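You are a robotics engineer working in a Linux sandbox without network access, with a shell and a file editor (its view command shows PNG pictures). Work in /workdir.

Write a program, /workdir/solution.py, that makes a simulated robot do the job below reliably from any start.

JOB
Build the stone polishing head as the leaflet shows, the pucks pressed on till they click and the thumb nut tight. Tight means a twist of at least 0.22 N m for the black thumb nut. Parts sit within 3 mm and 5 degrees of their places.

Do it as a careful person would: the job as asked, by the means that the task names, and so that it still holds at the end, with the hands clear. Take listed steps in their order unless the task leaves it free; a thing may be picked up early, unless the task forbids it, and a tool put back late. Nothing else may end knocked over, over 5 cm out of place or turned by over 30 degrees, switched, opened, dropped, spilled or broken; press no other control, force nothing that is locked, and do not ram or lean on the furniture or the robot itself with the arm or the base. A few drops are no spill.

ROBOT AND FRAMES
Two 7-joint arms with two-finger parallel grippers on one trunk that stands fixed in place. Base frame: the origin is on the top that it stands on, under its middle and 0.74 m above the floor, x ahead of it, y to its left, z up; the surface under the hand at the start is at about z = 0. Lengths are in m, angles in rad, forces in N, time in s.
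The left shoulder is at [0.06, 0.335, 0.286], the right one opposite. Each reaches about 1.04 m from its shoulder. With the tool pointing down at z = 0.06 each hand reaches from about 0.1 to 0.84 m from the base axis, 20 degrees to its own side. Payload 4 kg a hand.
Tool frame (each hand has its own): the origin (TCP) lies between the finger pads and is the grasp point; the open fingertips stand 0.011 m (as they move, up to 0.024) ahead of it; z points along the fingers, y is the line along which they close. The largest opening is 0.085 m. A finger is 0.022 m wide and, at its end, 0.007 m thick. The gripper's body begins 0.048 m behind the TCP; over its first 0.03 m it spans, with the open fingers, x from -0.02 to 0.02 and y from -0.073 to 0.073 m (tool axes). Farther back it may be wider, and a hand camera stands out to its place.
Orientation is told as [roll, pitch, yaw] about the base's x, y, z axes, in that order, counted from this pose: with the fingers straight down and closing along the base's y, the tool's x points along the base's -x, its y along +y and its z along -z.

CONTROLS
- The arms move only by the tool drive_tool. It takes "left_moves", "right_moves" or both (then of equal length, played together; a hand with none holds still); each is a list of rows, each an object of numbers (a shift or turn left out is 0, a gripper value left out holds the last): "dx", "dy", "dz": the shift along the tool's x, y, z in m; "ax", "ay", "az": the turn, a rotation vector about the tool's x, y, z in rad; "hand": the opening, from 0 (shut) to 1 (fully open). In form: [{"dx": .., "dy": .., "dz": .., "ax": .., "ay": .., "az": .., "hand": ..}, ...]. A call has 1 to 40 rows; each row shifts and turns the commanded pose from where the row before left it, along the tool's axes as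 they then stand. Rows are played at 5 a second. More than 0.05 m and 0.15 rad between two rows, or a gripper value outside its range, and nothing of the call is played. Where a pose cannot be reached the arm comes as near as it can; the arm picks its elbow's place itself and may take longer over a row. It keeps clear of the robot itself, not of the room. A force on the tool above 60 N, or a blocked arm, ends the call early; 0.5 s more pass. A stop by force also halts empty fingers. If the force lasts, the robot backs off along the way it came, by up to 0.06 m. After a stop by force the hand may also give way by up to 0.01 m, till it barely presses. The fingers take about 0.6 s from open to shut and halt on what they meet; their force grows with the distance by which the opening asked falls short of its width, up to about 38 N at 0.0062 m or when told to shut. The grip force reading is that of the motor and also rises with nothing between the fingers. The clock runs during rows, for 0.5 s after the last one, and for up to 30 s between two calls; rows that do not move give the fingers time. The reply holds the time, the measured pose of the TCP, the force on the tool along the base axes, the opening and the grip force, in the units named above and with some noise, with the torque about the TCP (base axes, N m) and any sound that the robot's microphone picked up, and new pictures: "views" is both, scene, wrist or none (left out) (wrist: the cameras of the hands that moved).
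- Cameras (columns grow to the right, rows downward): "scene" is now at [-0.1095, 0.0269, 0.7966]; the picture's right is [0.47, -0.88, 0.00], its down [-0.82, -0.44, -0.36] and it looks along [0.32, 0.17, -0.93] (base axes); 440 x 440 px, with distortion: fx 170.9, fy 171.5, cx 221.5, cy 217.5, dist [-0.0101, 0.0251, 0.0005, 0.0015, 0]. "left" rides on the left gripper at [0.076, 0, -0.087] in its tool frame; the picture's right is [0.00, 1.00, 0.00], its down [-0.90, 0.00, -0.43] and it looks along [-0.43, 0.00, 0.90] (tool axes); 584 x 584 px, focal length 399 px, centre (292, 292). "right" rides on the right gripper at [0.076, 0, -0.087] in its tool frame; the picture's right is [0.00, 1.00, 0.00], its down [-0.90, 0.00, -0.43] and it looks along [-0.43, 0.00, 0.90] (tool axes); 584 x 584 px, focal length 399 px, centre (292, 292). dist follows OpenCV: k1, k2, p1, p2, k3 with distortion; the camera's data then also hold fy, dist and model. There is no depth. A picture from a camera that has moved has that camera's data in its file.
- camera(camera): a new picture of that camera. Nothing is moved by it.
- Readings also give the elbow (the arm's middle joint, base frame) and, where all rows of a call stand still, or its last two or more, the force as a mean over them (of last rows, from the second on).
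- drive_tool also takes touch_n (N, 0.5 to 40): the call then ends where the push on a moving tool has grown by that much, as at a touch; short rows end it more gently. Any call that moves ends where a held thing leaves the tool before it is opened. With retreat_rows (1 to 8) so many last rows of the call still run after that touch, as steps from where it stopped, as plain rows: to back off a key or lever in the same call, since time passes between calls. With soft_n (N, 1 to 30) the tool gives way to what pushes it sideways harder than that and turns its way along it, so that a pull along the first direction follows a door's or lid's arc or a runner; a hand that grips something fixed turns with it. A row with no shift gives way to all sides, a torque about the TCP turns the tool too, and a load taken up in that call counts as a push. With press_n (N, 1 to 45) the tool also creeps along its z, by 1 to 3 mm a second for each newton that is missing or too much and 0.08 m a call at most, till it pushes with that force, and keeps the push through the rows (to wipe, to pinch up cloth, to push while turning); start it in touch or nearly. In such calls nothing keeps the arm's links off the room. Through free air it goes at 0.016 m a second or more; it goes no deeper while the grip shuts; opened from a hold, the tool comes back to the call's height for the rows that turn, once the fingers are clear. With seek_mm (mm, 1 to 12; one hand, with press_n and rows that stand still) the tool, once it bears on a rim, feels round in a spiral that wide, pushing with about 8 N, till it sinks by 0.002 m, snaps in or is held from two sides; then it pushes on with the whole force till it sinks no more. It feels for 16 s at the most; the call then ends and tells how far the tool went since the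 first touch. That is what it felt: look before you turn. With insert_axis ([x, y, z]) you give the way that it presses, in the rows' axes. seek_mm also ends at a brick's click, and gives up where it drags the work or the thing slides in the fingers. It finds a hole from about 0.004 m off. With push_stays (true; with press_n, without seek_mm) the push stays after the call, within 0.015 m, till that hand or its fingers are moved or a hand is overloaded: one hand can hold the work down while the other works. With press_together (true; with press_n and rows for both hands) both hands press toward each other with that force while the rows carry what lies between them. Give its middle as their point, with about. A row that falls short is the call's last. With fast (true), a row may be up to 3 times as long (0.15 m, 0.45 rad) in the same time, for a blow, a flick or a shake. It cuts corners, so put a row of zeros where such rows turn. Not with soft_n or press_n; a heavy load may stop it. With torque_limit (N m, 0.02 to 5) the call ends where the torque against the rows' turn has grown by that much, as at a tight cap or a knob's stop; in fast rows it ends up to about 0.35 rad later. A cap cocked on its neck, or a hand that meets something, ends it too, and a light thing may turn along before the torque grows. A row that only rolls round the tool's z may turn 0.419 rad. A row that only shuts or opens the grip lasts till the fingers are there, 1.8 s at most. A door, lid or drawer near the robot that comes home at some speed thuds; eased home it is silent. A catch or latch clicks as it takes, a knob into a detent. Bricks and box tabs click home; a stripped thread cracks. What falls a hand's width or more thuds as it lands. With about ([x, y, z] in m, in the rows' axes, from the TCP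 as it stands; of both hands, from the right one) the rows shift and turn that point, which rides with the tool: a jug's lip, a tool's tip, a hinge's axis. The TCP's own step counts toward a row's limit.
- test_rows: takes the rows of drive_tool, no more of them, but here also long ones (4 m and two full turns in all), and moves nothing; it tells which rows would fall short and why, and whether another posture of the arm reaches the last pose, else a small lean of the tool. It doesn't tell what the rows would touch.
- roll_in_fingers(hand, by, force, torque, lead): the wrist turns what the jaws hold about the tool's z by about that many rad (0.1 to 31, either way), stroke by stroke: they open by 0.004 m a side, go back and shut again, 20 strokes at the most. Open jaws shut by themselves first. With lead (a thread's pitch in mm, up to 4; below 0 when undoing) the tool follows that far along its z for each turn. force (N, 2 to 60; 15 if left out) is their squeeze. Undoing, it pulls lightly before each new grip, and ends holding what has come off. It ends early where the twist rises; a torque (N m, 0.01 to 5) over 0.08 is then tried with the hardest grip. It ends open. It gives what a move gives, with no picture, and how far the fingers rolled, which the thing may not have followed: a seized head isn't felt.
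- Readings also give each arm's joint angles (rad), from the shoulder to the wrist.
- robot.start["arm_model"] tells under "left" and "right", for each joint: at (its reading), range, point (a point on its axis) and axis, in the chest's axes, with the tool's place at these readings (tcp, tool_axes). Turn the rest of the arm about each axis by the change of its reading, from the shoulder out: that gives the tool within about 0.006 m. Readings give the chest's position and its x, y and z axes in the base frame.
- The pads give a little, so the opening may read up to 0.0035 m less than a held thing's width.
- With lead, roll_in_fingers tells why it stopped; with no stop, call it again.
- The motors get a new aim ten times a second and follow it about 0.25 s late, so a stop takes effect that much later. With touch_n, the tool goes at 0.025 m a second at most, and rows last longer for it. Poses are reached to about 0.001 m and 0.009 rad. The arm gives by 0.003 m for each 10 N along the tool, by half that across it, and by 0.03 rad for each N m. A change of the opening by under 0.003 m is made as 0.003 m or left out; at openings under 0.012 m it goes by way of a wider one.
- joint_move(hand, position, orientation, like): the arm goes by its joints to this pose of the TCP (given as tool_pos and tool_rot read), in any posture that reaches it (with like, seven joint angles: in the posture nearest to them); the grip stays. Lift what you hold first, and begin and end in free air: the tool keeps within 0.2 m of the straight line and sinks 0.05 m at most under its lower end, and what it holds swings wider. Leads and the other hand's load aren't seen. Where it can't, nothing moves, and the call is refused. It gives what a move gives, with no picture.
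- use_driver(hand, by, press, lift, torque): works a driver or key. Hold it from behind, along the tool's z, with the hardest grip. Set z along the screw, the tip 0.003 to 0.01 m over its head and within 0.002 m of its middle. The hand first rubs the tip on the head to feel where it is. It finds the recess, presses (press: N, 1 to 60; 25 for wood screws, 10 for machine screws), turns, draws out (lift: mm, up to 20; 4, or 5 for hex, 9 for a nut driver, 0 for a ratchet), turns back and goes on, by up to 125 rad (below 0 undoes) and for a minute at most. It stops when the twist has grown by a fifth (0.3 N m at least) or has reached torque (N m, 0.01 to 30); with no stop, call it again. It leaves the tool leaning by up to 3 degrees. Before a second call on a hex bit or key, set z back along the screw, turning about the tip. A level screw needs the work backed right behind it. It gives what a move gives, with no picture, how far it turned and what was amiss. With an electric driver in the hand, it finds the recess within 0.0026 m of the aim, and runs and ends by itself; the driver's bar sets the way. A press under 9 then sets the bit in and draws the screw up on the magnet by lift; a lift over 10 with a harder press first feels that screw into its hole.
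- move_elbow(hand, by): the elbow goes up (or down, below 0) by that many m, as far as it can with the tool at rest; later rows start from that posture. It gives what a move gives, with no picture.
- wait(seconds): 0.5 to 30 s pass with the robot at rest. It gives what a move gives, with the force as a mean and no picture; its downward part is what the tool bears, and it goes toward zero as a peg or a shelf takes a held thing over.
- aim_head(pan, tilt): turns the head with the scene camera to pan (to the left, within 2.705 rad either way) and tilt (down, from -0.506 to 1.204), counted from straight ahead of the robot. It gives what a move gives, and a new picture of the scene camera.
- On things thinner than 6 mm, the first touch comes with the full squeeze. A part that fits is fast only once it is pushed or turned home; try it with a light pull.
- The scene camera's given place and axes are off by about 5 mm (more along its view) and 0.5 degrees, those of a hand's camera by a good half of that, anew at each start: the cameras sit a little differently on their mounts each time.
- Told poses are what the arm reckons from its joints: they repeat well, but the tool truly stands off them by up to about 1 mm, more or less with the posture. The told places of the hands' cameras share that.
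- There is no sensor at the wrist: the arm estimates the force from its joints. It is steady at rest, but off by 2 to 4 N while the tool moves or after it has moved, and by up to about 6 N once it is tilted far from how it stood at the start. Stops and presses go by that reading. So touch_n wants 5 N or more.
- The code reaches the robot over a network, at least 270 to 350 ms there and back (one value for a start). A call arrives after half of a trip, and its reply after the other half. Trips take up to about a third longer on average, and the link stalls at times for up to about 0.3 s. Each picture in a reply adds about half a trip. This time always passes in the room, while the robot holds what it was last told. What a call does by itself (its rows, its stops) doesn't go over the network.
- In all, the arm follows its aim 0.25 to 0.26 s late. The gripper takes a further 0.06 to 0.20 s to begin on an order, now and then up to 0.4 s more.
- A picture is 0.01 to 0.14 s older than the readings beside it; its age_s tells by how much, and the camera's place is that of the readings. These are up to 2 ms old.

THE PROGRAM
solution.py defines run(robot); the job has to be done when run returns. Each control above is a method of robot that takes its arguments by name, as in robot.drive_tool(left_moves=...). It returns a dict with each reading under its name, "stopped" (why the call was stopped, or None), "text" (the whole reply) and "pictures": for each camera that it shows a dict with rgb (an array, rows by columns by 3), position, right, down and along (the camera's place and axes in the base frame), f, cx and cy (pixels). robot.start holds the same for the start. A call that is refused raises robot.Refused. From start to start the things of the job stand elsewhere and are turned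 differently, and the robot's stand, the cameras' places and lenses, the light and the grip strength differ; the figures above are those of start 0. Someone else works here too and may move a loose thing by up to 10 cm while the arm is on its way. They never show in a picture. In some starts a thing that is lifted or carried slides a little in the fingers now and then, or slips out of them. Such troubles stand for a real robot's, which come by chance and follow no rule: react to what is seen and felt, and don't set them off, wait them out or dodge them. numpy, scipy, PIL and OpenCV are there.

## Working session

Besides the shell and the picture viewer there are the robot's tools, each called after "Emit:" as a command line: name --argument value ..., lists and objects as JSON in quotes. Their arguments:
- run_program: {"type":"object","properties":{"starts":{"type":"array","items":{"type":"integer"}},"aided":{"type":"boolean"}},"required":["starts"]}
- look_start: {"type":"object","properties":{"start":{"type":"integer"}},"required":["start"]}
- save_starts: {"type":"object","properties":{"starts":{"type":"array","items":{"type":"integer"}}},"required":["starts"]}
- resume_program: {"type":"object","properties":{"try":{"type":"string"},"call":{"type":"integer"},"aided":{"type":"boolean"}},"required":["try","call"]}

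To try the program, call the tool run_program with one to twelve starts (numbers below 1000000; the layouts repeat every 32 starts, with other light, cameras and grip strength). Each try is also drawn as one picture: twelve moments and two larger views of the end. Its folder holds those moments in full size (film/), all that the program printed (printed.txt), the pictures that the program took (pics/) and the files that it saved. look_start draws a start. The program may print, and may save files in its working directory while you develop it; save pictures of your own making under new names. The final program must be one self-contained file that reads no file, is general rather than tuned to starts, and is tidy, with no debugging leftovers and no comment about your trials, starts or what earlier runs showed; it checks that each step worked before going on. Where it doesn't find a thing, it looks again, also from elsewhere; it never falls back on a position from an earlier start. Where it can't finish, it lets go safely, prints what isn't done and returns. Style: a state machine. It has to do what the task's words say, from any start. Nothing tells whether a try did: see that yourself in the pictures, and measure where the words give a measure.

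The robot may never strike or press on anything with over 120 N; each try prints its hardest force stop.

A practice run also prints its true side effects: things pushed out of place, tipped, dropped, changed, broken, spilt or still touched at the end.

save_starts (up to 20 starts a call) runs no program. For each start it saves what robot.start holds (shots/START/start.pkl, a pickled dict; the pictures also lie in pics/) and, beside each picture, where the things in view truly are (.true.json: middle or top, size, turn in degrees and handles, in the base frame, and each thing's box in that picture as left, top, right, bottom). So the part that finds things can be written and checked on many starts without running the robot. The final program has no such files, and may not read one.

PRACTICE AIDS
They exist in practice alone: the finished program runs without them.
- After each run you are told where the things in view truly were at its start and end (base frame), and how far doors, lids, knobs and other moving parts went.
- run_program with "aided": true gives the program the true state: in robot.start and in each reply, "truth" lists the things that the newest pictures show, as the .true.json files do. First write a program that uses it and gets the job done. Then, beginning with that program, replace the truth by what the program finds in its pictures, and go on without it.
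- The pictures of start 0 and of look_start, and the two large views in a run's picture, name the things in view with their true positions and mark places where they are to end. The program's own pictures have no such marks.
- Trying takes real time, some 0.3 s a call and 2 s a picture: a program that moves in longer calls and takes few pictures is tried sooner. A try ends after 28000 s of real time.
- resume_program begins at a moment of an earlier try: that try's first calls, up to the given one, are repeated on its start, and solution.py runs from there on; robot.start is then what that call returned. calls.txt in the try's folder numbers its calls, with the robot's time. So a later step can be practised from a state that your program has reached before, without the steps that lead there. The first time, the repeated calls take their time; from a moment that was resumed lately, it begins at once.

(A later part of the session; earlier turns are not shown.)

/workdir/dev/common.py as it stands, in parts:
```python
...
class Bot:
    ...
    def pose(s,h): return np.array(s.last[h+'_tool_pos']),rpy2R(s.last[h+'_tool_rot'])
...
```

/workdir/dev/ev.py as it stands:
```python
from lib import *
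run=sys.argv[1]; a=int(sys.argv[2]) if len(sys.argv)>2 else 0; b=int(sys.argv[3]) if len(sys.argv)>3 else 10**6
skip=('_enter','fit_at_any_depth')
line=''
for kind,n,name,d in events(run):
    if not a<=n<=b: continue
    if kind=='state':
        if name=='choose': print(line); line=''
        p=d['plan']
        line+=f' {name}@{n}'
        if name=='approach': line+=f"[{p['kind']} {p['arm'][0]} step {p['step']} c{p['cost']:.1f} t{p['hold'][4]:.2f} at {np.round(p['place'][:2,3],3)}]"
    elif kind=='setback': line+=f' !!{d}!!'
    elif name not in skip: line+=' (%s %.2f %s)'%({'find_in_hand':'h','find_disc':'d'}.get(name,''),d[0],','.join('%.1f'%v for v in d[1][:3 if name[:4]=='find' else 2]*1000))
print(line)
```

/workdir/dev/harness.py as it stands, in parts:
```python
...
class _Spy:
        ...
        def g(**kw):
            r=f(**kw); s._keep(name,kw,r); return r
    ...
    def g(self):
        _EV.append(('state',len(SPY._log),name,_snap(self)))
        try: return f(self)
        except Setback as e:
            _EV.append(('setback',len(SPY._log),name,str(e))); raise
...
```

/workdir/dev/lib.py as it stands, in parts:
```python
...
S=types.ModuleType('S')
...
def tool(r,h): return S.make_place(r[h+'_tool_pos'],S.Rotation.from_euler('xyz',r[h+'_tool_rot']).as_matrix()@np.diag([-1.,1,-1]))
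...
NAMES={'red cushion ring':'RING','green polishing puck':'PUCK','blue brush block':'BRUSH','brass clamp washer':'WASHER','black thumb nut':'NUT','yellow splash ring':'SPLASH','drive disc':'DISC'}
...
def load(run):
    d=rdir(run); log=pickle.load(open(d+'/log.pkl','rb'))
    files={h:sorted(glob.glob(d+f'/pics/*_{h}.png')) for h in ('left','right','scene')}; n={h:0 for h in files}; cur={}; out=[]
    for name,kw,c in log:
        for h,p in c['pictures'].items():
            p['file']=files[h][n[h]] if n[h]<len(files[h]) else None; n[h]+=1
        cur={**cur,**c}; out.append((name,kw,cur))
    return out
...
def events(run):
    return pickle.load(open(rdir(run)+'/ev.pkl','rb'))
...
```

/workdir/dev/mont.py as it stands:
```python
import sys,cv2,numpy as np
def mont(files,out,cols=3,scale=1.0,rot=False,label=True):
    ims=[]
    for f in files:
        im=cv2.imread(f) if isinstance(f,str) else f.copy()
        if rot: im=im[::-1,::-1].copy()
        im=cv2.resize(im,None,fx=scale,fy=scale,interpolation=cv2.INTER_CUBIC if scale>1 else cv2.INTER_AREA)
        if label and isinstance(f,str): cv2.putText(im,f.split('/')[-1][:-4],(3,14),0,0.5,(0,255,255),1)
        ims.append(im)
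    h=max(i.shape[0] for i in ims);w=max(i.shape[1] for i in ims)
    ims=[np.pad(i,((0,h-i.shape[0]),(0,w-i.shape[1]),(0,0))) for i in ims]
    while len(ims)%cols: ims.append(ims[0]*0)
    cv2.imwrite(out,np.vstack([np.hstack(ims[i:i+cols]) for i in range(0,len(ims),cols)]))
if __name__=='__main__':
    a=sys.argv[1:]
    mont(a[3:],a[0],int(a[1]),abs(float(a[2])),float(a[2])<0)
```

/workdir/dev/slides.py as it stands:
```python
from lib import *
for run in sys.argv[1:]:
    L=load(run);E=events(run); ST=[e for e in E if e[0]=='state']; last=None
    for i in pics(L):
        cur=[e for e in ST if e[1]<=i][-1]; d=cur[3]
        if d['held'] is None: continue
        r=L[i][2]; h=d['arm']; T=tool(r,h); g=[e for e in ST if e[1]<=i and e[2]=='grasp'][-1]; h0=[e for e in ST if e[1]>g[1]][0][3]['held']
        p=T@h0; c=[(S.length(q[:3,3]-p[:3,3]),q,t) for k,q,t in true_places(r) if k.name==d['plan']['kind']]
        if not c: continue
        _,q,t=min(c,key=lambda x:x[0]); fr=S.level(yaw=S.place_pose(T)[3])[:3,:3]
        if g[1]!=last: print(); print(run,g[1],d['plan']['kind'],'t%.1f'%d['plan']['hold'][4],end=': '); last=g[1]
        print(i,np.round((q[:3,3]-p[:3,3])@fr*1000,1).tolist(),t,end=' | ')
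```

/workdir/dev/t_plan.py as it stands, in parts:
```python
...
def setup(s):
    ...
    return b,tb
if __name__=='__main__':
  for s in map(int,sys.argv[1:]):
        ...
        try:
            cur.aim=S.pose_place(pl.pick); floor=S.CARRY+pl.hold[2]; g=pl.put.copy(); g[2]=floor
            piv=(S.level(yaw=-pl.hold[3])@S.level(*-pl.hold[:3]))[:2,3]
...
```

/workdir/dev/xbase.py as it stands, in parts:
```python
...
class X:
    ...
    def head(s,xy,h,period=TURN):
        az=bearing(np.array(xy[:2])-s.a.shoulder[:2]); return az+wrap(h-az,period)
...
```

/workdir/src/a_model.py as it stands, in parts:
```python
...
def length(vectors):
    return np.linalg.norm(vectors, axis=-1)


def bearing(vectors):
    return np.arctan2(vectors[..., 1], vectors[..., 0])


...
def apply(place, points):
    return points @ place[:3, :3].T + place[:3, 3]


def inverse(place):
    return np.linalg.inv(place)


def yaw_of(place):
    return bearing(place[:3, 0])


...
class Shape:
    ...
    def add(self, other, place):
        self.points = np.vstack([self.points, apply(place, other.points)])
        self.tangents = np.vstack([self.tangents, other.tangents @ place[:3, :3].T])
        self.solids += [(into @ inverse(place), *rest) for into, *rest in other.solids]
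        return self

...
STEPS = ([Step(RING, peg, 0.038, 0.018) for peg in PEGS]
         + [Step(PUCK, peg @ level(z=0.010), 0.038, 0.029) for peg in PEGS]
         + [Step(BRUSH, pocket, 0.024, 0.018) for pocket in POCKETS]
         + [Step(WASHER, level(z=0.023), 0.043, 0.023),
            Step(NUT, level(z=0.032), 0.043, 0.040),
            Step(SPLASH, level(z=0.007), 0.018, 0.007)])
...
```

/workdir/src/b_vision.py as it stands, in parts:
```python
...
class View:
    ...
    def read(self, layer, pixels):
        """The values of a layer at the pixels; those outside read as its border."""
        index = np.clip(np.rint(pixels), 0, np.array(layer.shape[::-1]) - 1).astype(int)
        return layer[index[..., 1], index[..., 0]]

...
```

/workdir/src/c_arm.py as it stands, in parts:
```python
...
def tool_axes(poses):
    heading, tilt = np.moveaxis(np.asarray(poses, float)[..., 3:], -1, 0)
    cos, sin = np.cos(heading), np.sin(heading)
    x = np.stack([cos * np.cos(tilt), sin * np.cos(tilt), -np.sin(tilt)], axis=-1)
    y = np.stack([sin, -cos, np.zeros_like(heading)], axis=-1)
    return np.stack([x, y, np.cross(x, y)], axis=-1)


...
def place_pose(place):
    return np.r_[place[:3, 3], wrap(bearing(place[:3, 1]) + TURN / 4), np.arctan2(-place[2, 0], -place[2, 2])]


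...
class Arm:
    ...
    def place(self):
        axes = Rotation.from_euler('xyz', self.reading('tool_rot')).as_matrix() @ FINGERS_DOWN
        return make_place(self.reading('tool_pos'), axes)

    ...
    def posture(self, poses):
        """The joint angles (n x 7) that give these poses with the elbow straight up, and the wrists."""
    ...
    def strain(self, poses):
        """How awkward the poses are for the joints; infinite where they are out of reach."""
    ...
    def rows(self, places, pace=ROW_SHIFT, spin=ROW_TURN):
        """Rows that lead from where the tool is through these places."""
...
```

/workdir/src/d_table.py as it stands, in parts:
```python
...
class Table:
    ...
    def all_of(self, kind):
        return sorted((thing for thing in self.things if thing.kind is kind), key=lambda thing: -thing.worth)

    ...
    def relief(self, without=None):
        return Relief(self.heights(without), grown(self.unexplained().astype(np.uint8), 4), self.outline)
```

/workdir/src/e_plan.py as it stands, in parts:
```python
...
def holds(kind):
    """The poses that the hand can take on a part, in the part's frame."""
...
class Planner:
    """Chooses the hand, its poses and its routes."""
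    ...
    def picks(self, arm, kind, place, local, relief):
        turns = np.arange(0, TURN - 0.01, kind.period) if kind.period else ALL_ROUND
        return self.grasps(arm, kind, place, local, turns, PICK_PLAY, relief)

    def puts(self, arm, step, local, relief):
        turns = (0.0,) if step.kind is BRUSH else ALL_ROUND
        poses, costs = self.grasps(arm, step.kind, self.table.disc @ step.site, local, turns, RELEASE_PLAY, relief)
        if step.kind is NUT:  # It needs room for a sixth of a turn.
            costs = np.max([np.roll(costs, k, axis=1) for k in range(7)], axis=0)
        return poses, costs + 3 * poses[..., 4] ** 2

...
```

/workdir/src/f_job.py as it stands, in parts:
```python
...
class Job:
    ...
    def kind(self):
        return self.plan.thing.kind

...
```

```bash
cd /workdir/dev; sed -i "s/cur.aim=S.pose_place(pl.pick); floor/setpose(b,cur,pl.pick); floor/" t_plan.py; python3 - <<'E'
t=open('t_plan.py').read()
t=t.replace("if __name__","""def setpose(b,arm,pose):
    b.readings[arm.name+'_tool_pos']=pose[:3]; b.readings[arm.name+'_tool_rot']=S.Rotation.from_matrix(S.tool_axes(pose)@S.FINGERS_DOWN).as_euler('xyz')
if __name__""")
open('t_plan.py','w').write(t)
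E
(python3 t_plan.py $(seq 0 15) > p0.txt &  python3 t_plan.py $(seq 16 31) > p1.txt; wait); cat p0.txt p1.txt | cut -c1-230
```

```text
0 cR0.4 cR0.0 cR0.4t0.1 pR0.0 pR0.0 pR0.1t0.1 bR0.3 bR0.5 bR>2.3t0.2 bR0.3t-0.1 wR1.0t0.1 tL0.8t0.1 sL0.4t0.1 3s
1 cL0.4 cL0.1t0.1 cL>3.2t0.6 cL0.2t0.1 pL0.0 pL0.0 pL0.4t0.1 bL0.5t0.1 bL0.7t0.1 bR>2.3 bL0.6 wL>4.1t0.6 wL1.0 tL0.7t0.1 sL0.2 4s
2 cR0.4 cR0.0 cR0.2t0.1 pR0.0 pR0.0 pR0.0 bR0.2 bR0.3 bR0.6 wR1.4t-0.1 tR0.2 sL0.6 3s
3 cR0.4 cR0.0 cL0.9t0.1 pL0.0 pL0.0 pL0.1t0.1 bL0.2 bL0.5t0.1 bR1.0t0.1 wR1.0t-0.1 tR0.2 sR0.6t-0.2 3s
4 cL0.5t0.1 cL0.5t0.1 cR0.8t-0.2 pR0.3t-0.1 pR0.3t-0.1 pR>2.4t0.3 pL0.4 bL0.4t0.1 bL0.5 bL0.6t0.1 wL1.0t0.1 tL0.3t0.1 sL0.3 3s
5 cR0.4 cR0.1 cR0.1t0.1 pR0.0 pL1.2t0.2 pL>3.1t0.6 pL0.1t0.1^0.06 bL0.3 bL0.4t-0.1 bR0.7 wR0.9 tL0.6 sL0.3 4s
6 cR0.6 cR0.6t-0.2 cL1.6t0.3 pL0.1t0.1 pR0.4 pL0.9t0.2 bL0.6t0.1 bL1.1t0.2 FAIL brush block 2s
7 cL0.4 cL0.1t0.1 cL>3.2t0.6 cL0.1t0.1 pL0.0 pL0.0 pL0.4t0.1 bL0.3 bL0.7t0.1 FAIL brush block 2s
8 cR0.4 cR0.1 cR0.4t0.1 pR0.0 pR0.0 pL0.4 bL0.2 bL0.3 bL0.5t0.1 wL1.0t0.1 tL0.2 sL0.3 3s
9 cR0.4 cR0.1t-0.1 cR0.3t-0.2 pR0.0 pR0.0 pR1.0t-0.3 bR0.4 bR0.6t0.1 bR>2.1t0.2^0.06 bL0.7NOROUTE wL1.1 tL0.3 sL0.2 3s
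10 cL0.4 cL0.2t0.1 cL0.7t0.2 pL0.3t0.1 pL0.3t0.1 pL1.2t0.3 bL0.3t0.1 bL0.6t0.1 bL2.5t0.4 wL1.0t0.1 tL0.9t0.2 sL0.2 3s
11 cL0.8t0.1 cR>2.1t-0.2 cL0.4 cR>2.7t-0.4NOROUTE cL0.6t0.1 pL0.4t0.1 pL1.2t0.3 FAIL puck 2s
12 cR0.5t-0.1 cL0.5t0.1 cL0.4t0.1 pL0.1t0.1 pR0.5t-0.1 pL0.9t0.2 bL0.4t0.1 bR1.0t-0.2 bR>3.5t0.2 bL2.9t0.4 wL1.4t0.2 tL0.7t0.2 sL0.4t0.1 3s
13 cL0.4 cL0.1t0.1 cR>2.0 cL0.4 pL0.2t0.1 pL>3.1t0.6NOROUTE pL0.0 FAIL puck 2s
14 cR0.4 cR0.0 cR0.1 pR0.0 pL0.5t0.1 pR1.3t-0.3 bR0.2 bR0.4t0.1 bR0.6t-0.1 wR0.9 tR0.5t0.1 sL0.8t0.1 3s
15 cR0.4 cR0.1 cR0.2t0.1 pR0.0 pR0.0 pL0.4 bL0.2 bL0.4 bL0.5t0.1 wL1.1t0.1 tL1.8t0.2 sL0.3t0.1 3s
16 cL0.4 cL0.2t0.1 cL0.6t0.2 pL0.0 pL0.0 pR2.2t0.3 bR0.3 bL0.7 bR>2.5 bL0.8t0.1 wL1.4t0.2 tL1.0 sL0.3 3s
17 cL0.4 cL0.3t0.1 cL0.5t0.2 pL0.0 pL0.1 pL0.2t0.1 bL0.4 bL0.8t0.2 bR2.6t-0.4 wL1.4t0.1 tL0.3 sL0.2 3s
18 cR0.4 cL0.4 cL1.9t0.3 pL0.0 pL0.1 pL0.5t-0.1 bL0.4 bL0.5t0.1 bR0.5t0.1 wR1.1t0.1 tL0.8t0.1 sL0.3t0.1 3s
19 cL0.6t0.1 cL1.2t0.3 cR>2.6t0.2 cL0.5t0.1 pL0.1 pL0.5t0.1 pL0.7t0.2 bL0.2 bL0.6t0.1 bL>3.7t0.6 bL0.7t0.1 wL1.1t0.1 tL0.3t0.1 sL0.3 4s
20 cR0.4 cR0.3t0.1 cR0.6t0.1 pR0.0 pL0.4 pL0.4t0.1 bL0.4 bL0.5t0.1 bL0.6 wL1.0t0.1 tL0.3t0.1 sL0.3 3s
21 cL0.5t0.1 cL0.5t0.2 FAIL cushion ring 1s
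22 cR0.4 cR0.2t0.1 cR0.2t-0.1 pR0.0 pR0.0 pL0.4 bL0.3 bR0.6t-0.1 bR0.4 wR0.9 tL0.7 sL0.2 3s
23 cL0.5t0.1 cL0.7t0.2 cR>2.9t0.3 cL0.6t0.1 pL0.0 pL0.2t0.1 pL1.2t0.3 bL0.3t0.1 bL0.4t0.1 bL0.7t0.1 wL1.2t0.1 tL0.3 sL0.2 3s
24 cL0.4 cL0.5t0.1 cR2.3t0.3 pL0.4 pL0.1t0.1 pL0.2t0.1 bL0.4 bL0.7t0.1 bR>2.6t-0.1 bL0.9t0.1 wL1.4t0.2 tL0.3t0.1 sL0.3 3s
25 cL0.5 cL0.5t0.1 cL0.6t0.2 pL0.0 pL0.1t0.1 pL0.5t0.2 bL0.3 bL0.5t0.1 bL0.9t0.2 wL1.1t0.1 tR>2.3 tL0.8t0.1 sL0.3 3s
26 cL0.4 cR0.4 cR1.6t0.3 pR0.0 pR0.1t0.1 pL0.7t-0.1 bL0.3t0.1 bL0.4t0.1 bR>2.4t-0.3 bR0.4 wR1.5t0.2 tR0.2 sR0.3 3s
27 cR0.4 cR0.1t-0.1 cR0.1t0.1 pR0.0 pL0.5t0.1 pR1.0t0.1 bR0.2 bR0.4 bR0.5t0.1 wR1.3t0.1 tR0.3t0.1 sL0.8t0.1 3s
28 cL0.4 FAIL cushion ring 0s
29 cR0.4 cR0.0 cR0.1t0.1 pR0.2t0.1 pR0.2t0.1 pL0.8t0.1 bL0.4t0.1 bL0.4 bR1.1t0.1 wR0.9 tR0.2 sR0.3 3s
30 cR0.4 cR0.2t0.1 cR0.8 pR0.0 pR0.0 pR0.1 bR0.3 bR0.4 bL>2.4 bR0.8 wR0.9 tR0.2 sL0.9t0.1 3s
31 cR0.4 cR0.2t0.1 cL0.9t0.1 pL0.0 pL0.2t0.1 pR0.4 bR0.3 bR0.5 bL0.9 wR1.3 tL0.7 sL0.4t0.1 3s
```

```bash
cd /workdir/dev; python3 - <<'E'
from t_plan import *
for s in range(32):
    b,tb=setup(s); out=[]
    for t in tb.things:
        for a in b.arms:
            d=t.place[:2,3]-a.shoulder[:2]
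            if S.length(d)<0.175: out.append('%s%s r%.0f az%.2f'%(t.kind.name[:2],np.round(t.place[:2,3]*1000).astype(int).tolist(),S.length(d)*1000,S.bearing(d)))
    if out: print(s,np.round(b.arms[0].shoulder,3),'disc',np.round(tb.disc[:2,3],2),' | '.join(out))
print(b.readings['arm_model']['left'])
E
```

```text
1 [0.06  0.33  0.286] disc [0.3  0.56] cu[156, 375] r106 az0.44 | br[167, 221] r153 az-0.79 | wa[57, 443] r113 az1.60
2 [0.06  0.33  0.286] disc [0.49 0.1 ] cu[184, 255] r145 az-0.54
3 [0.06  0.33  0.286] disc [0.32 0.15] cu[138, -234] r124 az0.89
4 [0.06  0.33  0.286] disc [0.34 0.37] pu[156, 300] r101 az-0.30
5 [0.06  0.33  0.286] disc [0.51 0.05] pu[34, 234] r99 az-1.84
6 [0.06  0.33  0.286] disc [0.23 0.39] br[114, 214] r128 az-1.14
7 [0.06  0.33  0.286] disc [0.34 0.58] cu[89, 237] r97 az-1.27
9 [0.06  0.33  0.286] disc [0.43 0.23] cu[128, 202] r145 az-1.08 | wa[130, -218] r132 az1.01 | pu[12, 205] r134 az-1.94
10 [0.06  0.33  0.286] disc [0.29 0.55] br[144, 229] r131 az-0.87 | pu[224, 328] r164 az-0.01
11 [0.06  0.33  0.286] disc [0.24 0.58] cu[-55, 382] r126 az2.72 | cu[119, 213] r131 az-1.10 | wa[2, 467] r149 az1.97
12 [0.06  0.33  0.286] disc [0.24 0.43] pu[211, 248] r172 az-0.50
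13 [0.06  0.33  0.286] disc [0.33 0.65] cu[171, 238] r144 az-0.69 | wa[213, 341] r153 az0.07 | pu[16, 240] r100 az-2.03
14 [0.06  0.33  0.286] disc [0.26 0.27] pu[34, 211] r122 az-1.79 | pu[93, -164] r169 az1.37
15 [0.06  0.33  0.286] disc [0.31 0.12] th[75, -202] r129 az1.45
16 [0.06  0.33  0.286] disc [0.37 0.31] br[114, 173] r166 az-1.24 | pu[157, 296] r103 az-0.34
17 [0.06  0.33  0.286] disc [0.26 0.55] br[205, 317] r145 az-0.09
18 [0.06  0.33  0.286] disc [0.33 0.12] cu[71, -224] r106 az1.47
19 [0.06  0.33  0.286] disc [0.25 0.52] cu[42, 496] r167 az1.68 | cu[173, 328] r113 az-0.02 | br[139, 260] r105 az-0.73
20 [0.06  0.33  0.286] disc [0.33 0.24] pu[91, -192] r141 az1.35
21 [0.06  0.33  0.286] disc [0.25 0.46] br[61, 184] r146 az-1.57 | pu[-37, 325] r97 az-3.09 | th[192, 237] r162 az-0.61
23 [0.06  0.33  0.286] disc [0.35 0.47] cu[158, 315] r99 az-0.15 | pu[41, 158] r173 az-1.68
24 [0.06  0.33  0.286] disc [0.32 0.45] cu[152, 270] r110 az-0.58 | br[68, 181] r149 az-1.52
25 [0.06  0.33  0.286] disc [0.3  0.43] th[188, 258] r147 az-0.51
26 [0.06  0.33  0.286] disc [ 0.44 -0.02] cu[122, 252] r100 az-0.90 | br[218, 328] r158 az-0.01 | pu[105, -212] r126 az1.21
27 [0.06  0.33  0.286] disc [0.18 0.15] pu[213, -293] r157 az0.24
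28 [0.06  0.33  0.286] disc [0.31 0.61] wa[23, 431] r108 az1.92 | pu[135, 262] r101 az-0.74
29 [0.06  0.33  0.286] disc [0.35 0.12] cu[102, 167] r168 az-1.32 | br[173, -199] r173 az0.86
31 [0.06  0.33  0.286] disc [0.27 0.13] cu[192, -334] r132 az-0.03 | br[160, -245] r131 az0.70
{'at': [0.46391, 0.4187, -0.46269, 1.56626, 0.19548, 1.20218, 2.17974], 'range': [[-3.05433, 3.05433], [-2.19911, 2.19911], [-3.05433, 3.05433], [0.03491, 2.53073], [-3.05433, 3.05433], [-2.04204, 2.04204], [-3.05433, 3.05433]], 'point': [[0.06, 0.33, -0.1283], [0.0624, 0.3348, 0.0], [0.1418, 0.3022, 0.1922], [0.2134, 0.26, 0.3856], [0.3196, 0.0965, 0.3118], [0.376, 0.0153, 0.2737], [0.3759, 0.015, 0.1062]], 'axis': [[0.0, 0.0, -1.0], [0.4474, 0.8943, 0.0], [0.3636, -0.1819, 0.9136], [0.7651, 0.6179, -0.1815], [0.5331, -0.7658, -0.3597], [0.8206, 0.5714, -0.0002], [0.0003, -0.0008, -1.0]], 'slides': [False, False, False, False, False, False, False], 'tcp': [0.3759, 0.0149, -0.0358], 'tool_axes': [[-1.0, 0.0007, -0.0003], [0.0007, 1.0, -0.0008], [0.0003, -0.0008, -1.0]]}
```

Emit:
look_start --start 28

```text
clock: 0.0
left_tool_pos: [0.4271, 0.5667, 0.3074]
left_tool_rot: [0.0, 0.0, 0.0]
left_ft_force: [0.0, 0.0, 0.0]
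left_torque: [0.0, 0.0, 0.0]
left_grip_width: 0.0851
left_finger_force: 0.0
left_joint angles: [-0.223, 0.328, 0.497, 1.492, -0.157, 1.361, -2.41]
left_elbow: [0.1938, 0.3671, 0.6832]
right_tool_pos: [0.3721, 0.0556, 0.2759]
right_tool_rot: [0.004, 0.0, -0.002]
right_ft_force: [0.0, 0.0, 0.0]
right_torque: [0.0, 0.0, 0.0]
right_grip_width: 0.0851
right_finger_force: 0.1
right_joint angles: [0.908, 0.469, 0.033, 1.344, -0.017, 1.326, 2.267]
right_elbow: [0.181, -0.183, 0.661]
chest position: [-0.0001, -0.0, 0.2857]
chest axes: [[1.0, -0.0004, 0.0], [0.0004, 1.0, 0.0], [0.0, 0.0, 1.0]]
head pan, tilt: [0.869, 1.105]
pictures: runs/015_start28/pics/000_scene.png, runs/015_start28/pics/000_right.png, runs/015_start28/pics/000_left.png
```

View /workdir/runs/015_start28/pics/000_scene.png

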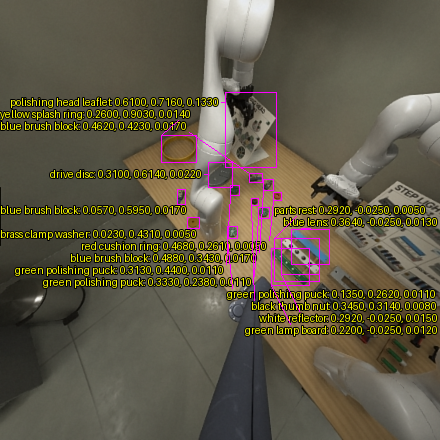

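```bash
cd /workdir/dev; python3 - <<'E'
from t_plan import *
for s in (6,7,11,13,21,28,1):
    b,tb=setup(s); from collections import Counter
    c=Counter(t.kind.name for t in tb.things)
    print(s,dict(c))
    TT=json.load(open(f'../shots/{s}/pics/000_scene.true.json'))['things']
    print('    ',[(t['name'],t['centre'][:2],t['yaw']) for t in TT if 'leaflet' in t['name']])
E
ls ../runs/014_start11 ../runs/014_start11/film; cat ../runs/014_start11/*.txt | head -5 | cut -c1-300
```

```text
6 {'cushion ring': 3, 'brush block': 3, 'washer': 1, 'splash ring': 1, 'puck': 3, 'thumb nut': 1}
     [('polishing head leaflet', [0.551, 0.423], -94.0)]
7 {'cushion ring': 3, 'brush block': 2, 'washer': 1, 'splash ring': 1, 'puck': 3, 'thumb nut': 1}
     [('polishing head leaflet', [0.65, 0.553], -81.0)]
11 {'cushion ring': 3, 'brush block': 3, 'washer': 1, 'splash ring': 1, 'puck': 2, 'thumb nut': 1}
     [('polishing head leaflet', [0.576, 0.525], -93.0)]
13 {'cushion ring': 3, 'brush block': 3, 'washer': 1, 'splash ring': 1, 'puck': 2, 'thumb nut': 1}
     [('polishing head leaflet', [0.648, 0.58], -88.0)]
21 {'cushion ring': 2, 'brush block': 3, 'washer': 1, 'splash ring': 1, 'puck': 3, 'thumb nut': 1}
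     [('polishing head leaflet', [0.587, 0.538], -96.0)]
28 {'cushion ring': 1, 'brush block': 3, 'washer': 1, 'splash ring': 1, 'puck': 3, 'thumb nut': 1}
     [('polishing head leaflet', [0.61, 0.716], -103.0)]
1 {'cushion ring': 3, 'brush block': 3, 'washer': 1, 'splash ring': 1, 'puck': 3, 'thumb nut': 1}
     [('polishing head leaflet', [0.61, 0.64], -90.0)]
../runs/014_start11:
calls.txt
ev.pkl
film
film.png
log.pkl
pics
printed.txt
solution.py

../runs/014_start11/film:
00_0s.png
01_21s.png
02_36s.png
03_72s.png
04_91s.png
05_107s.png
06_127s.png
07_141s.png
08_167s.png
09_201s.png
10_223s.png
11_257s.png
1 2.2 s drive_tool
2 4.9 s drive_tool
3 7.3 s joint_move
4 10.2 s joint_move
5 11.2 s drive_tool
```

```bash
cd /workdir/dev; python3 - <<'E'
from t_plan import *
b,tb=setup(6)
for t in tb.things: print(t.kind.name,np.round(t.place[:2,3],3),round(S.yaw_of(t.place),2),'leaflet frame',np.round(S.apply(S.inverse(tb.leaflets[0]),t.place[:3,3])[:2],3))
P=S.Planner(tb)
for t in tb.all_of(S.BRUSH):
    for a in b.arms:
        loc=S.holds(S.BRUSH); poses,c=P.picks(a,S.BRUSH,t.place,loc,tb.relief(t))
        print(np.round(t.place[:2,3],3),a.name,np.round(c[:,0],1).tolist()); print('      strain',np.round(a.strain(poses[:,0]),1).tolist())
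for s in (7,11,13,21,28):
    seen={}
    for cam in ('scene','left','right'):
        for t in json.load(open(f'../shots/{s}/pics/000_{cam}.true.json'))['things']:
            if t['name'] in NAMES: seen.setdefault((t['name'],tuple(t['centre'][:2])),cam)
    print(s,len(seen),[k for k,v in seen.items() if v!='scene'])
E
```

```text
cushion ring [0.482 0.157] -1.87 leaflet frame [ 0.046 -0.27 ]
cushion ring [0.105 0.009] -0.96 leaflet frame [-0.32  -0.444]
cushion ring [0.204 0.106] -1.27 leaflet frame [-0.228 -0.34 ]
brush block [0.114 0.214] 1.13 leaflet frame [-0.325 -0.239]
brush block [0.369 0.126] -2.18 leaflet frame [-0.064 -0.309]
brush block [0.407 0.342] 1.62 leaflet frame [-0.041 -0.09 ]
washer [ 0.169 -0.122] 0.91 leaflet frame [-0.247 -0.57 ]
splash ring [0.304 0.652] 0.0 leaflet frame [-0.166  0.211]
puck [0.209 0.201] -1.15 leaflet frame [-0.229 -0.245]
puck [0.288 0.01 ] -0.52 leaflet frame [-0.137 -0.43 ]
puck [ 0.472 -0.034] 0.31 leaflet frame [ 0.05  -0.461]
thumb nut [ 0.351 -0.13 ] -0.35 leaflet frame [-0.064 -0.566]
[0.114 0.214] left [inf, inf, inf, inf, inf, inf, inf, inf, inf, inf, 1.7, inf, inf, inf, inf, inf, inf, inf, inf, inf, inf, inf, inf, inf]
      strain [inf, inf, inf, inf, inf, inf, inf, inf, inf, inf, 0.0, inf, inf, inf, inf, inf, inf, inf, inf, inf, inf, inf, inf, inf]
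[0.114 0.214] right [inf, inf, inf, inf, 2.1, inf, 2.5, inf, inf, inf, inf, inf, 0.2, 0.2, inf, 0.3, inf, 1.3, inf, inf, inf, inf, inf, inf]
      strain [inf, inf, inf, inf, 1.3, inf, 0.9, inf, 1.1, inf, inf, inf, 0.0, 0.0, 0.0, 0.0, 0.0, 0.2, 0.0, 1.1, 0.0, inf, 0.4, inf]
[0.369 0.126] left [0.2, 0.3, 0.2, 0.4, 0.3, 0.8, 0.5, 1.6, 1.2, 2.4, inf, inf, 0.2, 0.3, 0.2, 0.4, 0.3, 0.9, 0.5, 1.6, 1.0, 2.3, 1.7, inf]
      strain [0.1, 0.2, 0.1, 0.3, 0.1, 0.6, 0.0, 1.1, 0.1, 1.5, 0.1, inf, 0.2, 0.2, 0.1, 0.3, 0.1, 0.6, 0.0, 1.1, 0.1, 1.4, 0.2, inf]
[0.369 0.126] right [0.0, 0.0, 0.1, 0.1, 0.2, 0.4, 0.5, 1.2, 1.1, inf, inf, inf, inf, inf, inf, inf, inf, inf, inf, inf, inf, inf, inf, inf]
      strain [0.0, 0.0, 0.0, 0.0, 0.0, 0.3, 0.0, 0.7, 0.0, inf, 0.6, inf, inf, inf, inf, inf, inf, inf, inf, inf, inf, inf, inf, inf]
[0.407 0.342] left [0.5, 0.5, 0.4, 0.6, 1.2, 1.2, 1.4, 2.0, 1.9, inf, inf, inf, 0.5, 0.5, 0.4, 1.3, 0.5, 1.9, 0.7, 2.7, 1.2, inf, 1.9, inf]
      strain [0.2, 0.2, 0.1, 0.3, 0.1, 0.8, 0.0, 1.3, 0.1, inf, 0.2, inf, 0.2, 0.2, 0.1, 0.3, 0.1, 0.8, 0.1, 1.2, 0.1, inf, 0.2, inf]
[0.407 0.342] right [inf, inf, inf, inf, 2.9, inf, 2.5, inf, 2.4, inf, inf, inf, inf, inf, inf, 1.5, inf, 1.1, inf, 1.3, inf, inf, inf, inf]
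      strain [inf, inf, inf, inf, 1.3, inf, 0.8, inf, 0.5, inf, 0.3, inf, inf, inf, inf, 0.3, inf, 0.0, inf, 0.0, inf, 0.1, inf, 0.7]
7 12 []
11 12 []
13 12 []
21 12 []
28 11 []
```

```bash
cd /workdir/dev; python3 - <<'E'
from t_plan import *
b,tb=setup(6); P=S.Planner(tb)
tb.things=[t for t in tb.things if t.kind not in (S.RING,S.PUCK)]
for st in S.STEPS[:6]: tb.head.add(st.kind.shape,st.site)
print(S.TILTS)
for st in S.STEPS[6:9]:
    site=tb.disc@st.site; print(np.round(site[:2,3],3),round(S.yaw_of(site),2))
    for a in b.arms:
        poses,c=P.puts(a,st,S.holds(S.BRUSH),tb.relief())
        print('  ',a.name,np.round(c[:,0],1).tolist()); print('      strain',np.round(a.strain(poses[:,0]),1).tolist())
st=S.STEPS[6]
for st in S.STEPS[6:9]:
    poses,c=P.puts(b.arms[0],st,S.holds(S.BRUSH),tb.relief()); j,w=b.arms[0].posture(poses[:,0])
    if np.isinf(c).all(): print(np.c_[poses[:,0,3:],j,S.length(w),S.length(w[:,:2])].round(2))
E
```

```text
(0.0, -0.1, 0.1, -0.2, 0.2, -0.3, 0.3, -0.42, 0.42, -0.55, 0.55, -0.7)
[0.267 0.445] 1.05
   left [inf, inf, inf, inf, inf, inf, inf, inf, inf, inf, inf, inf, inf, inf, 0.4, inf, 0.5, inf, 0.9, inf, 1.6, inf, 2.6, inf]
      strain [inf, inf, inf, inf, inf, inf, inf, inf, inf, inf, inf, inf, inf, inf, 0.1, inf, 0.0, inf, 0.0, inf, 0.0, inf, 0.0, inf]
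   right [inf, inf, inf, inf, inf, inf, inf, inf, inf, inf, inf, inf, inf, inf, inf, inf, inf, 1.4, inf, 1.1, inf, inf, inf, inf]
      strain [inf, inf, inf, inf, inf, inf, inf, inf, inf, inf, 1.1, inf, inf, inf, inf, inf, inf, 0.5, inf, 0.0, inf, 0.0, inf, 0.6]
[0.165 0.386] 3.14
   left [inf, inf, inf, inf, inf, inf, inf, inf, inf, inf, inf, inf, inf, inf, inf, inf, inf, inf, inf, inf, inf, inf, inf, inf]
      strain [inf, inf, inf, inf, inf, inf, inf, inf, inf, inf, 0.0, inf, inf, inf, inf, inf, inf, inf, inf, inf, inf, inf, inf, inf]
   right [inf, inf, inf, inf, inf, inf, inf, inf, inf, inf, inf, inf, inf, inf, inf, inf, inf, inf, inf, inf, inf, inf, inf, inf]
      strain [inf, 0.8, inf, 0.8, inf, 0.7, inf, 0.7, inf, 0.8, inf, 1.0, inf, inf, 0.8, inf, 0.8, inf, 0.7, inf, 0.7, inf, 0.7, inf]
[0.267 0.327] -1.05
   left [inf, inf, inf, inf, inf, inf, inf, inf, inf, inf, inf, inf, inf, inf, inf, inf, 0.6, inf, 0.9, inf, 1.6, inf, 2.6, inf]
      strain [inf, inf, inf, inf, inf, inf, inf, inf, inf, inf, inf, inf, inf, inf, inf, inf, 0.1, inf, 0.0, inf, 0.0, inf, 0.0, inf]
   right [0.4, 0.3, 1.0, 0.5, inf, 0.7, inf, 1.2, inf, 2.1, inf, 3.3, 1.0, 1.8, 0.8, inf, 0.9, inf, 1.2, inf, 1.9, inf, 3.0, inf]
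      strain [0.1, 0.0, 0.5, 0.1, inf, 0.1, inf, 0.1, inf, 0.3, inf, 0.7, 0.6, 1.1, 0.4, inf, 0.3, inf, 0.2, inf, 0.2, inf, 0.3, inf]
[[ 6.28  0.   -0.49  0.44  0.    2.89  3.14  0.19 -2.65  0.14  0.12]
 [ 6.28 -0.1  -0.65  0.54  0.    3.01 -3.01  0.49 -2.61  0.12  0.09]
 [ 6.28  0.1  -0.39  0.41  0.    2.8   0.96  0.05 -0.58  0.16  0.15]
 [ 6.28 -0.2  -0.92  0.8   0.    3.14 -2.94  0.93 -2.35  0.1   0.07]
 [ 6.28  0.2  -0.32  0.43  0.    2.71  0.32  0.2   0.01  0.19  0.18]
 [ 6.28 -0.3  -1.35  0.75  0.    3.14 -2.75  0.86 -2.06  0.08  0.06]
 [ 6.28  0.3  -0.28  0.47  0.    2.63  0.24  0.34  0.04  0.21  0.21]
 [ 6.28 -0.42 -1.99  0.9   0.    3.14 -2.6   0.8  -1.51  0.08  0.06]
 [ 6.28  0.42 -0.23  0.54  0.    2.52  0.2   0.5   0.04  0.25  0.24]
 [ 6.28 -0.55 -2.42  1.24  0.    3.14 -2.67  0.86 -0.96  0.09  0.08]
 [ 6.28  0.55 -0.2   0.62  0.    2.41  0.17  0.65  0.04  0.28  0.28]
 [ 6.28 -0.7  -2.65  1.18  0.    3.   -2.45  0.5  -1.02  0.12  0.12]
 [ 3.14  0.   -0.49  0.44  0.    2.89  3.14  0.19  0.49  0.14  0.12]
 [ 3.14 -0.1  -0.39  0.41  0.    2.8   0.96  0.05  2.57  0.16  0.15]
 [ 3.14  0.1  -0.65  0.54  0.    3.01 -3.01  0.49  0.53  0.12  0.09]
 [ 3.14 -0.2  -0.32  0.43  0.    2.71  0.32  0.2  -3.14  0.19  0.18]
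 [ 3.14  0.2  -0.92  0.8   0.    3.14 -2.94  0.93  0.79  0.1   0.07]
 [ 3.14 -0.3  -0.28  0.47  0.    2.63  0.24  0.34 -3.1   0.21  0.21]
 [ 3.14  0.3  -1.35  0.75  0.    3.14 -2.75  0.86  1.08  0.08  0.06]
 [ 3.14 -0.42 -0.23  0.54  0.    2.52  0.2   0.5  -3.1   0.25  0.24]
 [ 3.14  0.42 -1.99  0.9   0.    3.14 -2.6   0.8   1.63  0.08  0.06]
 [ 3.14 -0.55 -0.2   0.62  0.    2.41  0.17  0.65 -3.11  0.28  0.28]
 [ 3.14  0.55 -2.42  1.24  0.    3.14 -2.67  0.86  2.18  0.09  0.08]
 [ 3.14 -0.7  -0.18  0.73  0.    2.29  0.16  0.82 -3.11  0.32  0.32]]
```

```bash
cd /workdir/dev; python3 ev.py 14:27 360 600 | cut -c1-600; python3 - <<'E'
from lib import *
L=load('14:27'); E=events('14:27'); a=[e[1] for e in E if e[2]=='screw'][0]; b=[e[1] for e in E if e[2]=='release' and e[1]>a][0]
line=''
for i in range(a,b):
    n,kw,r=L[i]; rows=kw['right_moves']; p=S.place_pose(tool(r,'right'))
    tag='G' if rows[0].get('hand')==0 else 'O' if 'hand' in rows[0] else 'T' if 'torque_limit' in kw else 'w' if not rows[0] else 'm'
    if tag=='G': print(line); line=''
    line+=' %s%s h%.2f z%.1f T%.2f F%.0f'%(tag,'!' if r['stopped'] else '',p[3],p[2]*1e3,r['right_torque'][2],r['right_ft_force'][2])+(' w%.1f|'%(r['right_grip_width']*1e3) if tag in 'Gw' else '|')
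print(line)
E
```

```text
 ( 0.65 -0.0,0.1) grasp@362 (h 0.64 0.1,-0.3,0.0) carry@367 align@371 (h 0.52 -0.0,-0.2,0.4) (d 0.55 -0.1,0.0,-0.0) (h 0.55 -0.0,-0.1,-0.2) (d 0.54 0.1,0.1,0.2) insert@375 screw@376 release@526 check@528 (d 0.68 0.6,0.7,-0.1) ( 0.65 -0.4,0.0)
 choose@529 approach@533[splash ring l step 11 c0.8 t0.10 at [0.402 0.415]] ( 0.90 1.6,0.0) grasp@537 (h 0.70 -0.4,0.6,0.0) carry@542 align@545 (h 0.94 -0.0,0.2,-0.5) (d 0.71 0.0,0.5,0.4) (h 0.92 -0.0,-0.0,-0.1) (d 0.74 0.2,0.0,0.8) insert@549 release@550 check@552 (d 0.69 -0.6,0.3,0.2) ( 0.70 0.2,-1.2)
 choose@553 finish@553
 m h1.66 z68.5 T0.13 F5| T h-0.95 z67.7 T0.20 F6| m h-0.95 z67.7 T0.24 F3| w h-0.95 z67.7 T0.23 F2 w33.7| O h-0.95 z67.8 T0.23 F0| w h-0.95 z67.7 T0.21 F0 w39.6| m h-3.06 z68.4 T0.07 F0|
 G h-3.06 z68.6 T0.04 F2 w33.7| m h-3.06 z68.5 T0.04 F6| T h-0.96 z67.5 T0.07 F6| m h-0.96 z67.6 T0.05 F0| w h-0.96 z67.6 T0.02 F0 w33.7| O h-0.96 z67.6 T0.06 F-0| w h-0.96 z67.5 T0.04 F-0 w39.6| m h-3.06 z68.1 T0.04 F1|
 G h-3.06 z67.9 T0.03 F3 w33.1| m h-3.06 z67.9 T0.02 F9| T h-0.96 z66.8 T0.07 F6| m h-0.96 z66.8 T0.07 F3| w h-0.96 z66.8 T0.05 F3 w33.1| O h-0.96 z66.9 T0.06 F0| w h-0.96 z66.8 T0.04 F0 w39.2| m h-3.05 z66.9 T-0.04 F0|
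 G h-3.05 z67.3 T0.02 F3 w33.7| m h-3.05 z67.2 T0.02 F7| T h-0.95 z66.1 T0.12 F8| m h-0.95 z66.1 T0.09 F1| w h-0.95 z66.1 T0.09 F1 w33.7| O h-0.95 z66.2 T0.11 F1| w h-0.95 z66.1 T0.09 F1 w39.6| m h-3.06 z67.1 T0.20 F1|
 G h-3.06 z66.8 T0.16 F3 w32.8| m h-3.06 z66.8 T0.18 F7| T h-0.97 z65.8 T-0.06 F4| m h-0.96 z65.8 T-0.04 F1| w h-0.97 z65.8 T-0.04 F2 w32.8| O h-0.97 z65.8 T-0.07 F-0| w h-0.97 z65.8 T-0.05 F0 w38.9| m h-3.05 z67.0 T0.11 F1|
 G h-3.05 z67.2 T0.15 F2 w33.1| m h-3.05 z67.2 T0.19 F8| T h-0.95 z65.9 T0.08 F6| m h-0.95 z65.9 T0.09 F1| w h-0.96 z65.9 T0.07 F1 w33.1| O h-0.96 z66.9 T0.03 F1| w h-0.96 z67.0 T0.03 F1 w39.2| m h-3.05 z63.8 T0.04 F1|
 G h-3.05 z63.8 T0.05 F1 w33.1| m h-3.05 z63.8 T0.05 F5| T h-0.96 z62.6 T0.12 F4| m h-0.96 z62.6 T0.13 F1| w h-0.96 z62.6 T0.13 F1 w33.1| O h-0.96 z63.5 T0.09 F1| w h-0.96 z63.6 T0.09 F1 w39.2| m h-3.06 z64.1 T0.06 F1|
 G h-3.06 z64.4 T0.06 F1 w33.1| m h-3.06 z64.4 T0.04 F6| T h-0.97 z63.3 T0.13 F6| m h-0.97 z63.3 T0.11 F1| w h-0.97 z63.3 T0.11 F1 w33.1| O h-0.96 z64.2 T0.15 F1| w h-0.96 z64.1 T0.12 F1 w39.2| m h-3.05 z61.0 T0.07 F0|
 G h-3.05 z61.1 T0.05 F0 w33.1| m h-3.05 z61.1 T0.03 F5| T h-0.95 z59.9 T0.05 F6| m h-0.95 z59.9 T0.02 F-2| w h-0.95 z59.9 T0.04 F-3 w33.1| O h-0.96 z58.5 T0.03 F1| w h-0.96 z58.9 T0.09 F1 w39.2| m h-3.05 z64.4 T0.09 F1|
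 G h-3.05 z64.9 T-0.02 F1 w33.1| m h-3.05 z64.9 T-0.01 F6| T h-0.95 z64.0 T0.06 F5| m h-0.95 z64.0 T0.07 F1| w h-0.95 z64.0 T0.04 F1 w33.1| O h-0.95 z64.3 T-0.05 F0| w h-0.95 z64.2 T-0.05 F0 w39.2| m h-3.05 z62.3 T0.18 F0|
 G h-3.05 z62.8 T0.16 F0 w33.1| m h-3.05 z62.8 T0.16 F6| T! h1.90 z61.5 T-0.36 F1| m h1.86 z61.4 T0.56 F0| w h1.85 z61.4 T0.74 F1 w32.8| O h1.84 z61.4 T0.13 F0| w h1.84 z61.4 T0.13 F0 w38.9| m h1.82 z62.6 T0.00 F-1|
 G h1.82 z62.5 T0.11 F1 w32.8| m h1.83 z62.5 T0.20 F6| T! h1.79 z62.1 T-0.14 F0| m h1.72 z62.3 T0.53 F0| w h1.72 z62.3 T0.25 F0 w33.1| O h1.72 z62.2 T0.08 F0| w h1.72 z62.2 T0.09 F-0 w39.2| m h1.70 z63.0 T0.00 F0|
 G h1.70 z63.7 T0.11 F0 w33.7| m h1.70 z63.7 T0.19 F6| T! h1.32 z62.6 T0.08 F2| m h1.25 z62.4 T0.73 F-1| w h1.24 z62.3 T0.50 F0 w33.1| O h1.23 z62.3 T0.20 F-0| w h1.23 z62.3 T0.19 F0 w39.2| m h1.24 z62.4 T0.09 F0|
 G h1.24 z62.7 T0.08 F0 w33.1| m h1.24 z62.7 T-0.06 F4| T! h1.23 z62.3 T-0.11 F1| m h1.17 z62.2 T0.44 F1| w h1.16 z62.2 T0.23 F1 w33.7| O h1.15 z62.2 T0.05 F0| w h1.15 z62.2 T0.06 F1 w39.6| m h1.15 z63.1 T0.04 F1|
 G h1.15 z63.1 T0.19 F2 w33.7| m h1.15 z63.1 T0.16 F6| T! h0.79 z62.1 T-0.05 F1| m h0.73 z62.1 T0.55 F2| w h0.73 z62.1 T0.30 F1 w33.1| O h0.72 z62.1 T0.01 F1| w h0.72 z62.1 T0.03 F1 w39.2| m h0.68 z62.9 T0.08 F2|
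 G h0.68 z63.1 T0.12 F2 w33.1| m h0.69 z63.1 T-0.03 F9| T! h0.64 z62.7 T-0.02 F2| m h0.59 z62.7 T0.47 F1| w h0.58 z62.7 T0.20 F3 w33.7| O h0.57 z62.6 T0.09 F1| w h0.57 z62.6 T0.09 F1 w39.6| m h0.58 z62.6 T0.02 F2|
 G h0.58 z62.6 T0.28 F1 w33.7| m h0.58 z62.6 T0.00 F6| T! h0.28 z61.9 T-0.13 F0| m h0.22 z61.7 T0.67 F0| w h0.21 z61.6 T0.38 F-0 w32.8| O h0.21 z61.6 T0.10 F1| w h0.21 z61.6 T0.11 F0 w38.9| m h0.19 z63.0 T0.07 F0|
 G h0.19 z63.1 T0.13 F-0 w32.8| m h0.19 z63.0 T0.07 F6| T! h0.11 z62.0 T-0.12 F0| m h0.04 z62.2 T0.44 F-0| w h0.03 z62.2 T0.32 F-0 w33.7| O h0.03 z62.1 T-0.02 F0| w h0.03 z62.1 T-0.06 F-0 w39.6| m h0.02 z63.0 T0.04 F1|
 G h0.02 z63.1 T0.04 F2 w33.7| m h0.02 z63.1 T0.07 F7| T! h-0.26 z62.1 T-0.12 F1| m h-0.31 z62.1 T0.57 F2| w h-0.32 z62.1 T0.33 F2 w32.8| O h-0.33 z62.1 T0.03 F1| w h-0.33 z62.0 T0.03 F2 w38.9|
```

```bash
cd /workdir/dev; python3 - <<'E'
from lib import *
for d in sorted(glob.glob('/workdir/runs/0*/log.pkl')):
    L=pickle.load(open(d,'rb')); g=None; lifts=0; ev=[]
    for i,(n,kw,r) in enumerate(L):
        for h in ('left','right'):
            rows=kw.get(h+'_moves') or []
            if rows and rows[0].get('hand',1)<0.49 and r.get(h+'_finger_force',0)>2: g=(i,r['clock'],r[h+'_tool_pos'])
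            if rows and 'left the tool' in (r.get('stopped') or '') and g:
                ev.append((i,i-g[0],round(r['clock']-g[1],1),np.round(np.subtract(r[h+'_tool_pos'],g[2]),3).tolist(),r['stopped'][:18],len(rows)))
    print(d.split('/')[3],len(L),ev)
E
python3 slides.py 14:27 14:2 | cut -c1-400 | head -50
```

```text
007_start18 97 []
008_start18 38 []
009_start18 33 []
010_start18 72 []
011_start0 629 [(73, 0, 0.0, [0.0, 0.0, 0.0], 'stopped in row 1 (', 1)]
011_start18 543 []
014_start0 170 [(119, 10, 16.5, [-0.001, -0.002, -0.0], 'stopped in row 1 (', 1)]
014_start11 114 []
014_start2 554 [(501, 3, 4.1, [-0.0, 0.001, 0.062], 'stopped in row 2 (', 2)]
014_start27 555 [(209, 4, 5.7, [-0.111, 0.091, 0.062], 'stopped in row 5 (', 11)]

14:27 37 cushion ring t0.0: 45 [0.3, 0.2, 0.2] 0 | 47 [-0.2, 0.0, 0.7] 0 | 
14:27 56 cushion ring t0.0: 64 [0.3, 0.2, -0.1] 0 | 66 [-0.2, -0.0, 0.7] 0 | 
14:27 75 cushion ring t0.1: 83 [-0.4, 0.6, 0.1] 0 | 85 [-0.6, 0.3, -0.1] 0 | 
14:27 94 puck t0.0: 102 [0.2, 0.3, -0.1] 0 | 104 [-1.0, 0.7, 0.4] 0 | 
14:27 131 puck t0.1: 139 [-0.2, -0.2, -0.1] 0 | 141 [-0.0, -0.1, -0.2] 0 | 
14:27 165 puck t0.1: 174 [0.5, -0.0, -0.1] 1 | 176 [-0.5, -0.2, -0.3] 0 | 
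14:27 219 brush block t0.0: 227 [0.7, -0.6, -0.2] 1 | 229 [0.7, -0.1, -0.2] 0 | 232 [3.9, 0.3, 1.0] 7 | 239 [1.2, 0.3, -0.1] 1 | 
14:27 249 brush block t0.0: 260 [-0.3, -0.5, -4.4] 2 | 262 [0.1, -0.4, -4.7] 2 | 
14:27 297 brush block t0.1: 306 [-0.4, 0.8, -1.8] 0 | 308 [-0.7, 1.0, -2.0] 0 | 
14:27 318 brush block t0.2: 327 [1.2, 0.2, -0.1] 0 | 329 [1.3, 0.9, 0.0] 0 | 332 [3.5, 0.3, 0.9] 6 | 
14:27 342 washer t0.1: 350 [-0.8, 0.8, -0.0] 0 | 352 [-1.1, 0.2, -0.0] 0 | 
14:27 362 thumb nut t0.1: 371 [0.0, -0.3, 0.4] 0 | 373 [0.2, 0.3, -0.1] 0 | 
14:27 537 splash ring t0.1: 545 [-0.7, 0.4, -0.4] 0 | 547 [-0.9, 0.1, -1.0] 1 | 
14:2 38 cushion ring t0.0: 46 [0.3, -1.1, 0.1] 0 | 48 [0.7, -0.5, 0.1] 0 | 
14:2 57 cushion ring t0.0: 65 [0.4, -0.5, 0.4] 1 | 67 [1.1, 0.4, 0.3] 1 | 
14:2 78 cushion ring t0.1: 86 [0.4, -0.0, 0.0] 0 | 88 [0.2, -0.4, 0.3] 0 | 
14:2 104 puck t0.0: 112 [0.1, 0.0, -0.1] 0 | 114 [0.9, -0.4, -0.1] 0 | 
14:2 131 puck t0.0: 139 [1.1, -0.3, -0.0] 0 | 141 [0.9, -0.7, -0.0] 0 | 
14:2 156 puck t0.0: 164 [-0.0, 0.3, 0.4] 0 | 166 [-0.5, -0.1, 0.6] 0 | 
14:2 180 brush block t0.0: 188 [0.8, 0.3, -0.8] 0 | 190 [0.8, 0.1, -0.5] 0 | 192 [0.4, -0.1, -0.2] 0 | 
14:2 202 brush block t0.0: 210 [0.9, 0.6, 0.3] 0 | 212 [0.5, 0.4, 0.1] 0 | 
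14:2 221 brush block t0.0: 229 [1.4, -0.2, -0.2] 0 | 231 [0.5, 0.1, -0.1] 0 | 233 [0.6, 0.2, 0.1] 0 | 
14:2 247 washer t-0.1: 257 [0.2, -0.4, -0.3] 0 | 259 [-0.2, -0.2, -0.3] 0 | 
14:2 269 thumb nut t0.0: 277 [0.0, -0.6, 0.4] 0 | 279 [0.2, 0.2, 0.5] 0 | 
14:2 407 splash ring t-0.1: 415 [-1.5, -0.4, -8.1] 2 | 419 [-1.1, 0.3, -11.5] 3 | 
14:2 428 splash ring t0.0: 436 [0.2, 0.7, -0.2] 0 | 439 [-0.0, 0.4, -0.6] 1 | 
14:2 449 splash ring t0.0: 457 [0.8, -0.2, -1.6] 1 | 460 [0.3, -0.2, -1.4] 1 | 
14:2 471 splash ring t0.0: 480 [0.4, -0.5, -0.9] 0 | 484 [-0.3, -0.7, -1.3] 1 | 
14:2 512 splash ring t0.0: 521 [-0.1, 0.8, -0.3] 1 | 524 [-0.3, 0.4, -1.0] 1 | 
14:2 535 splash ring t0.0: 545 [-1.0, 0.5, -0.6] 0 | 549 [-0.4, 0.1, -1.0] 1 | 
```

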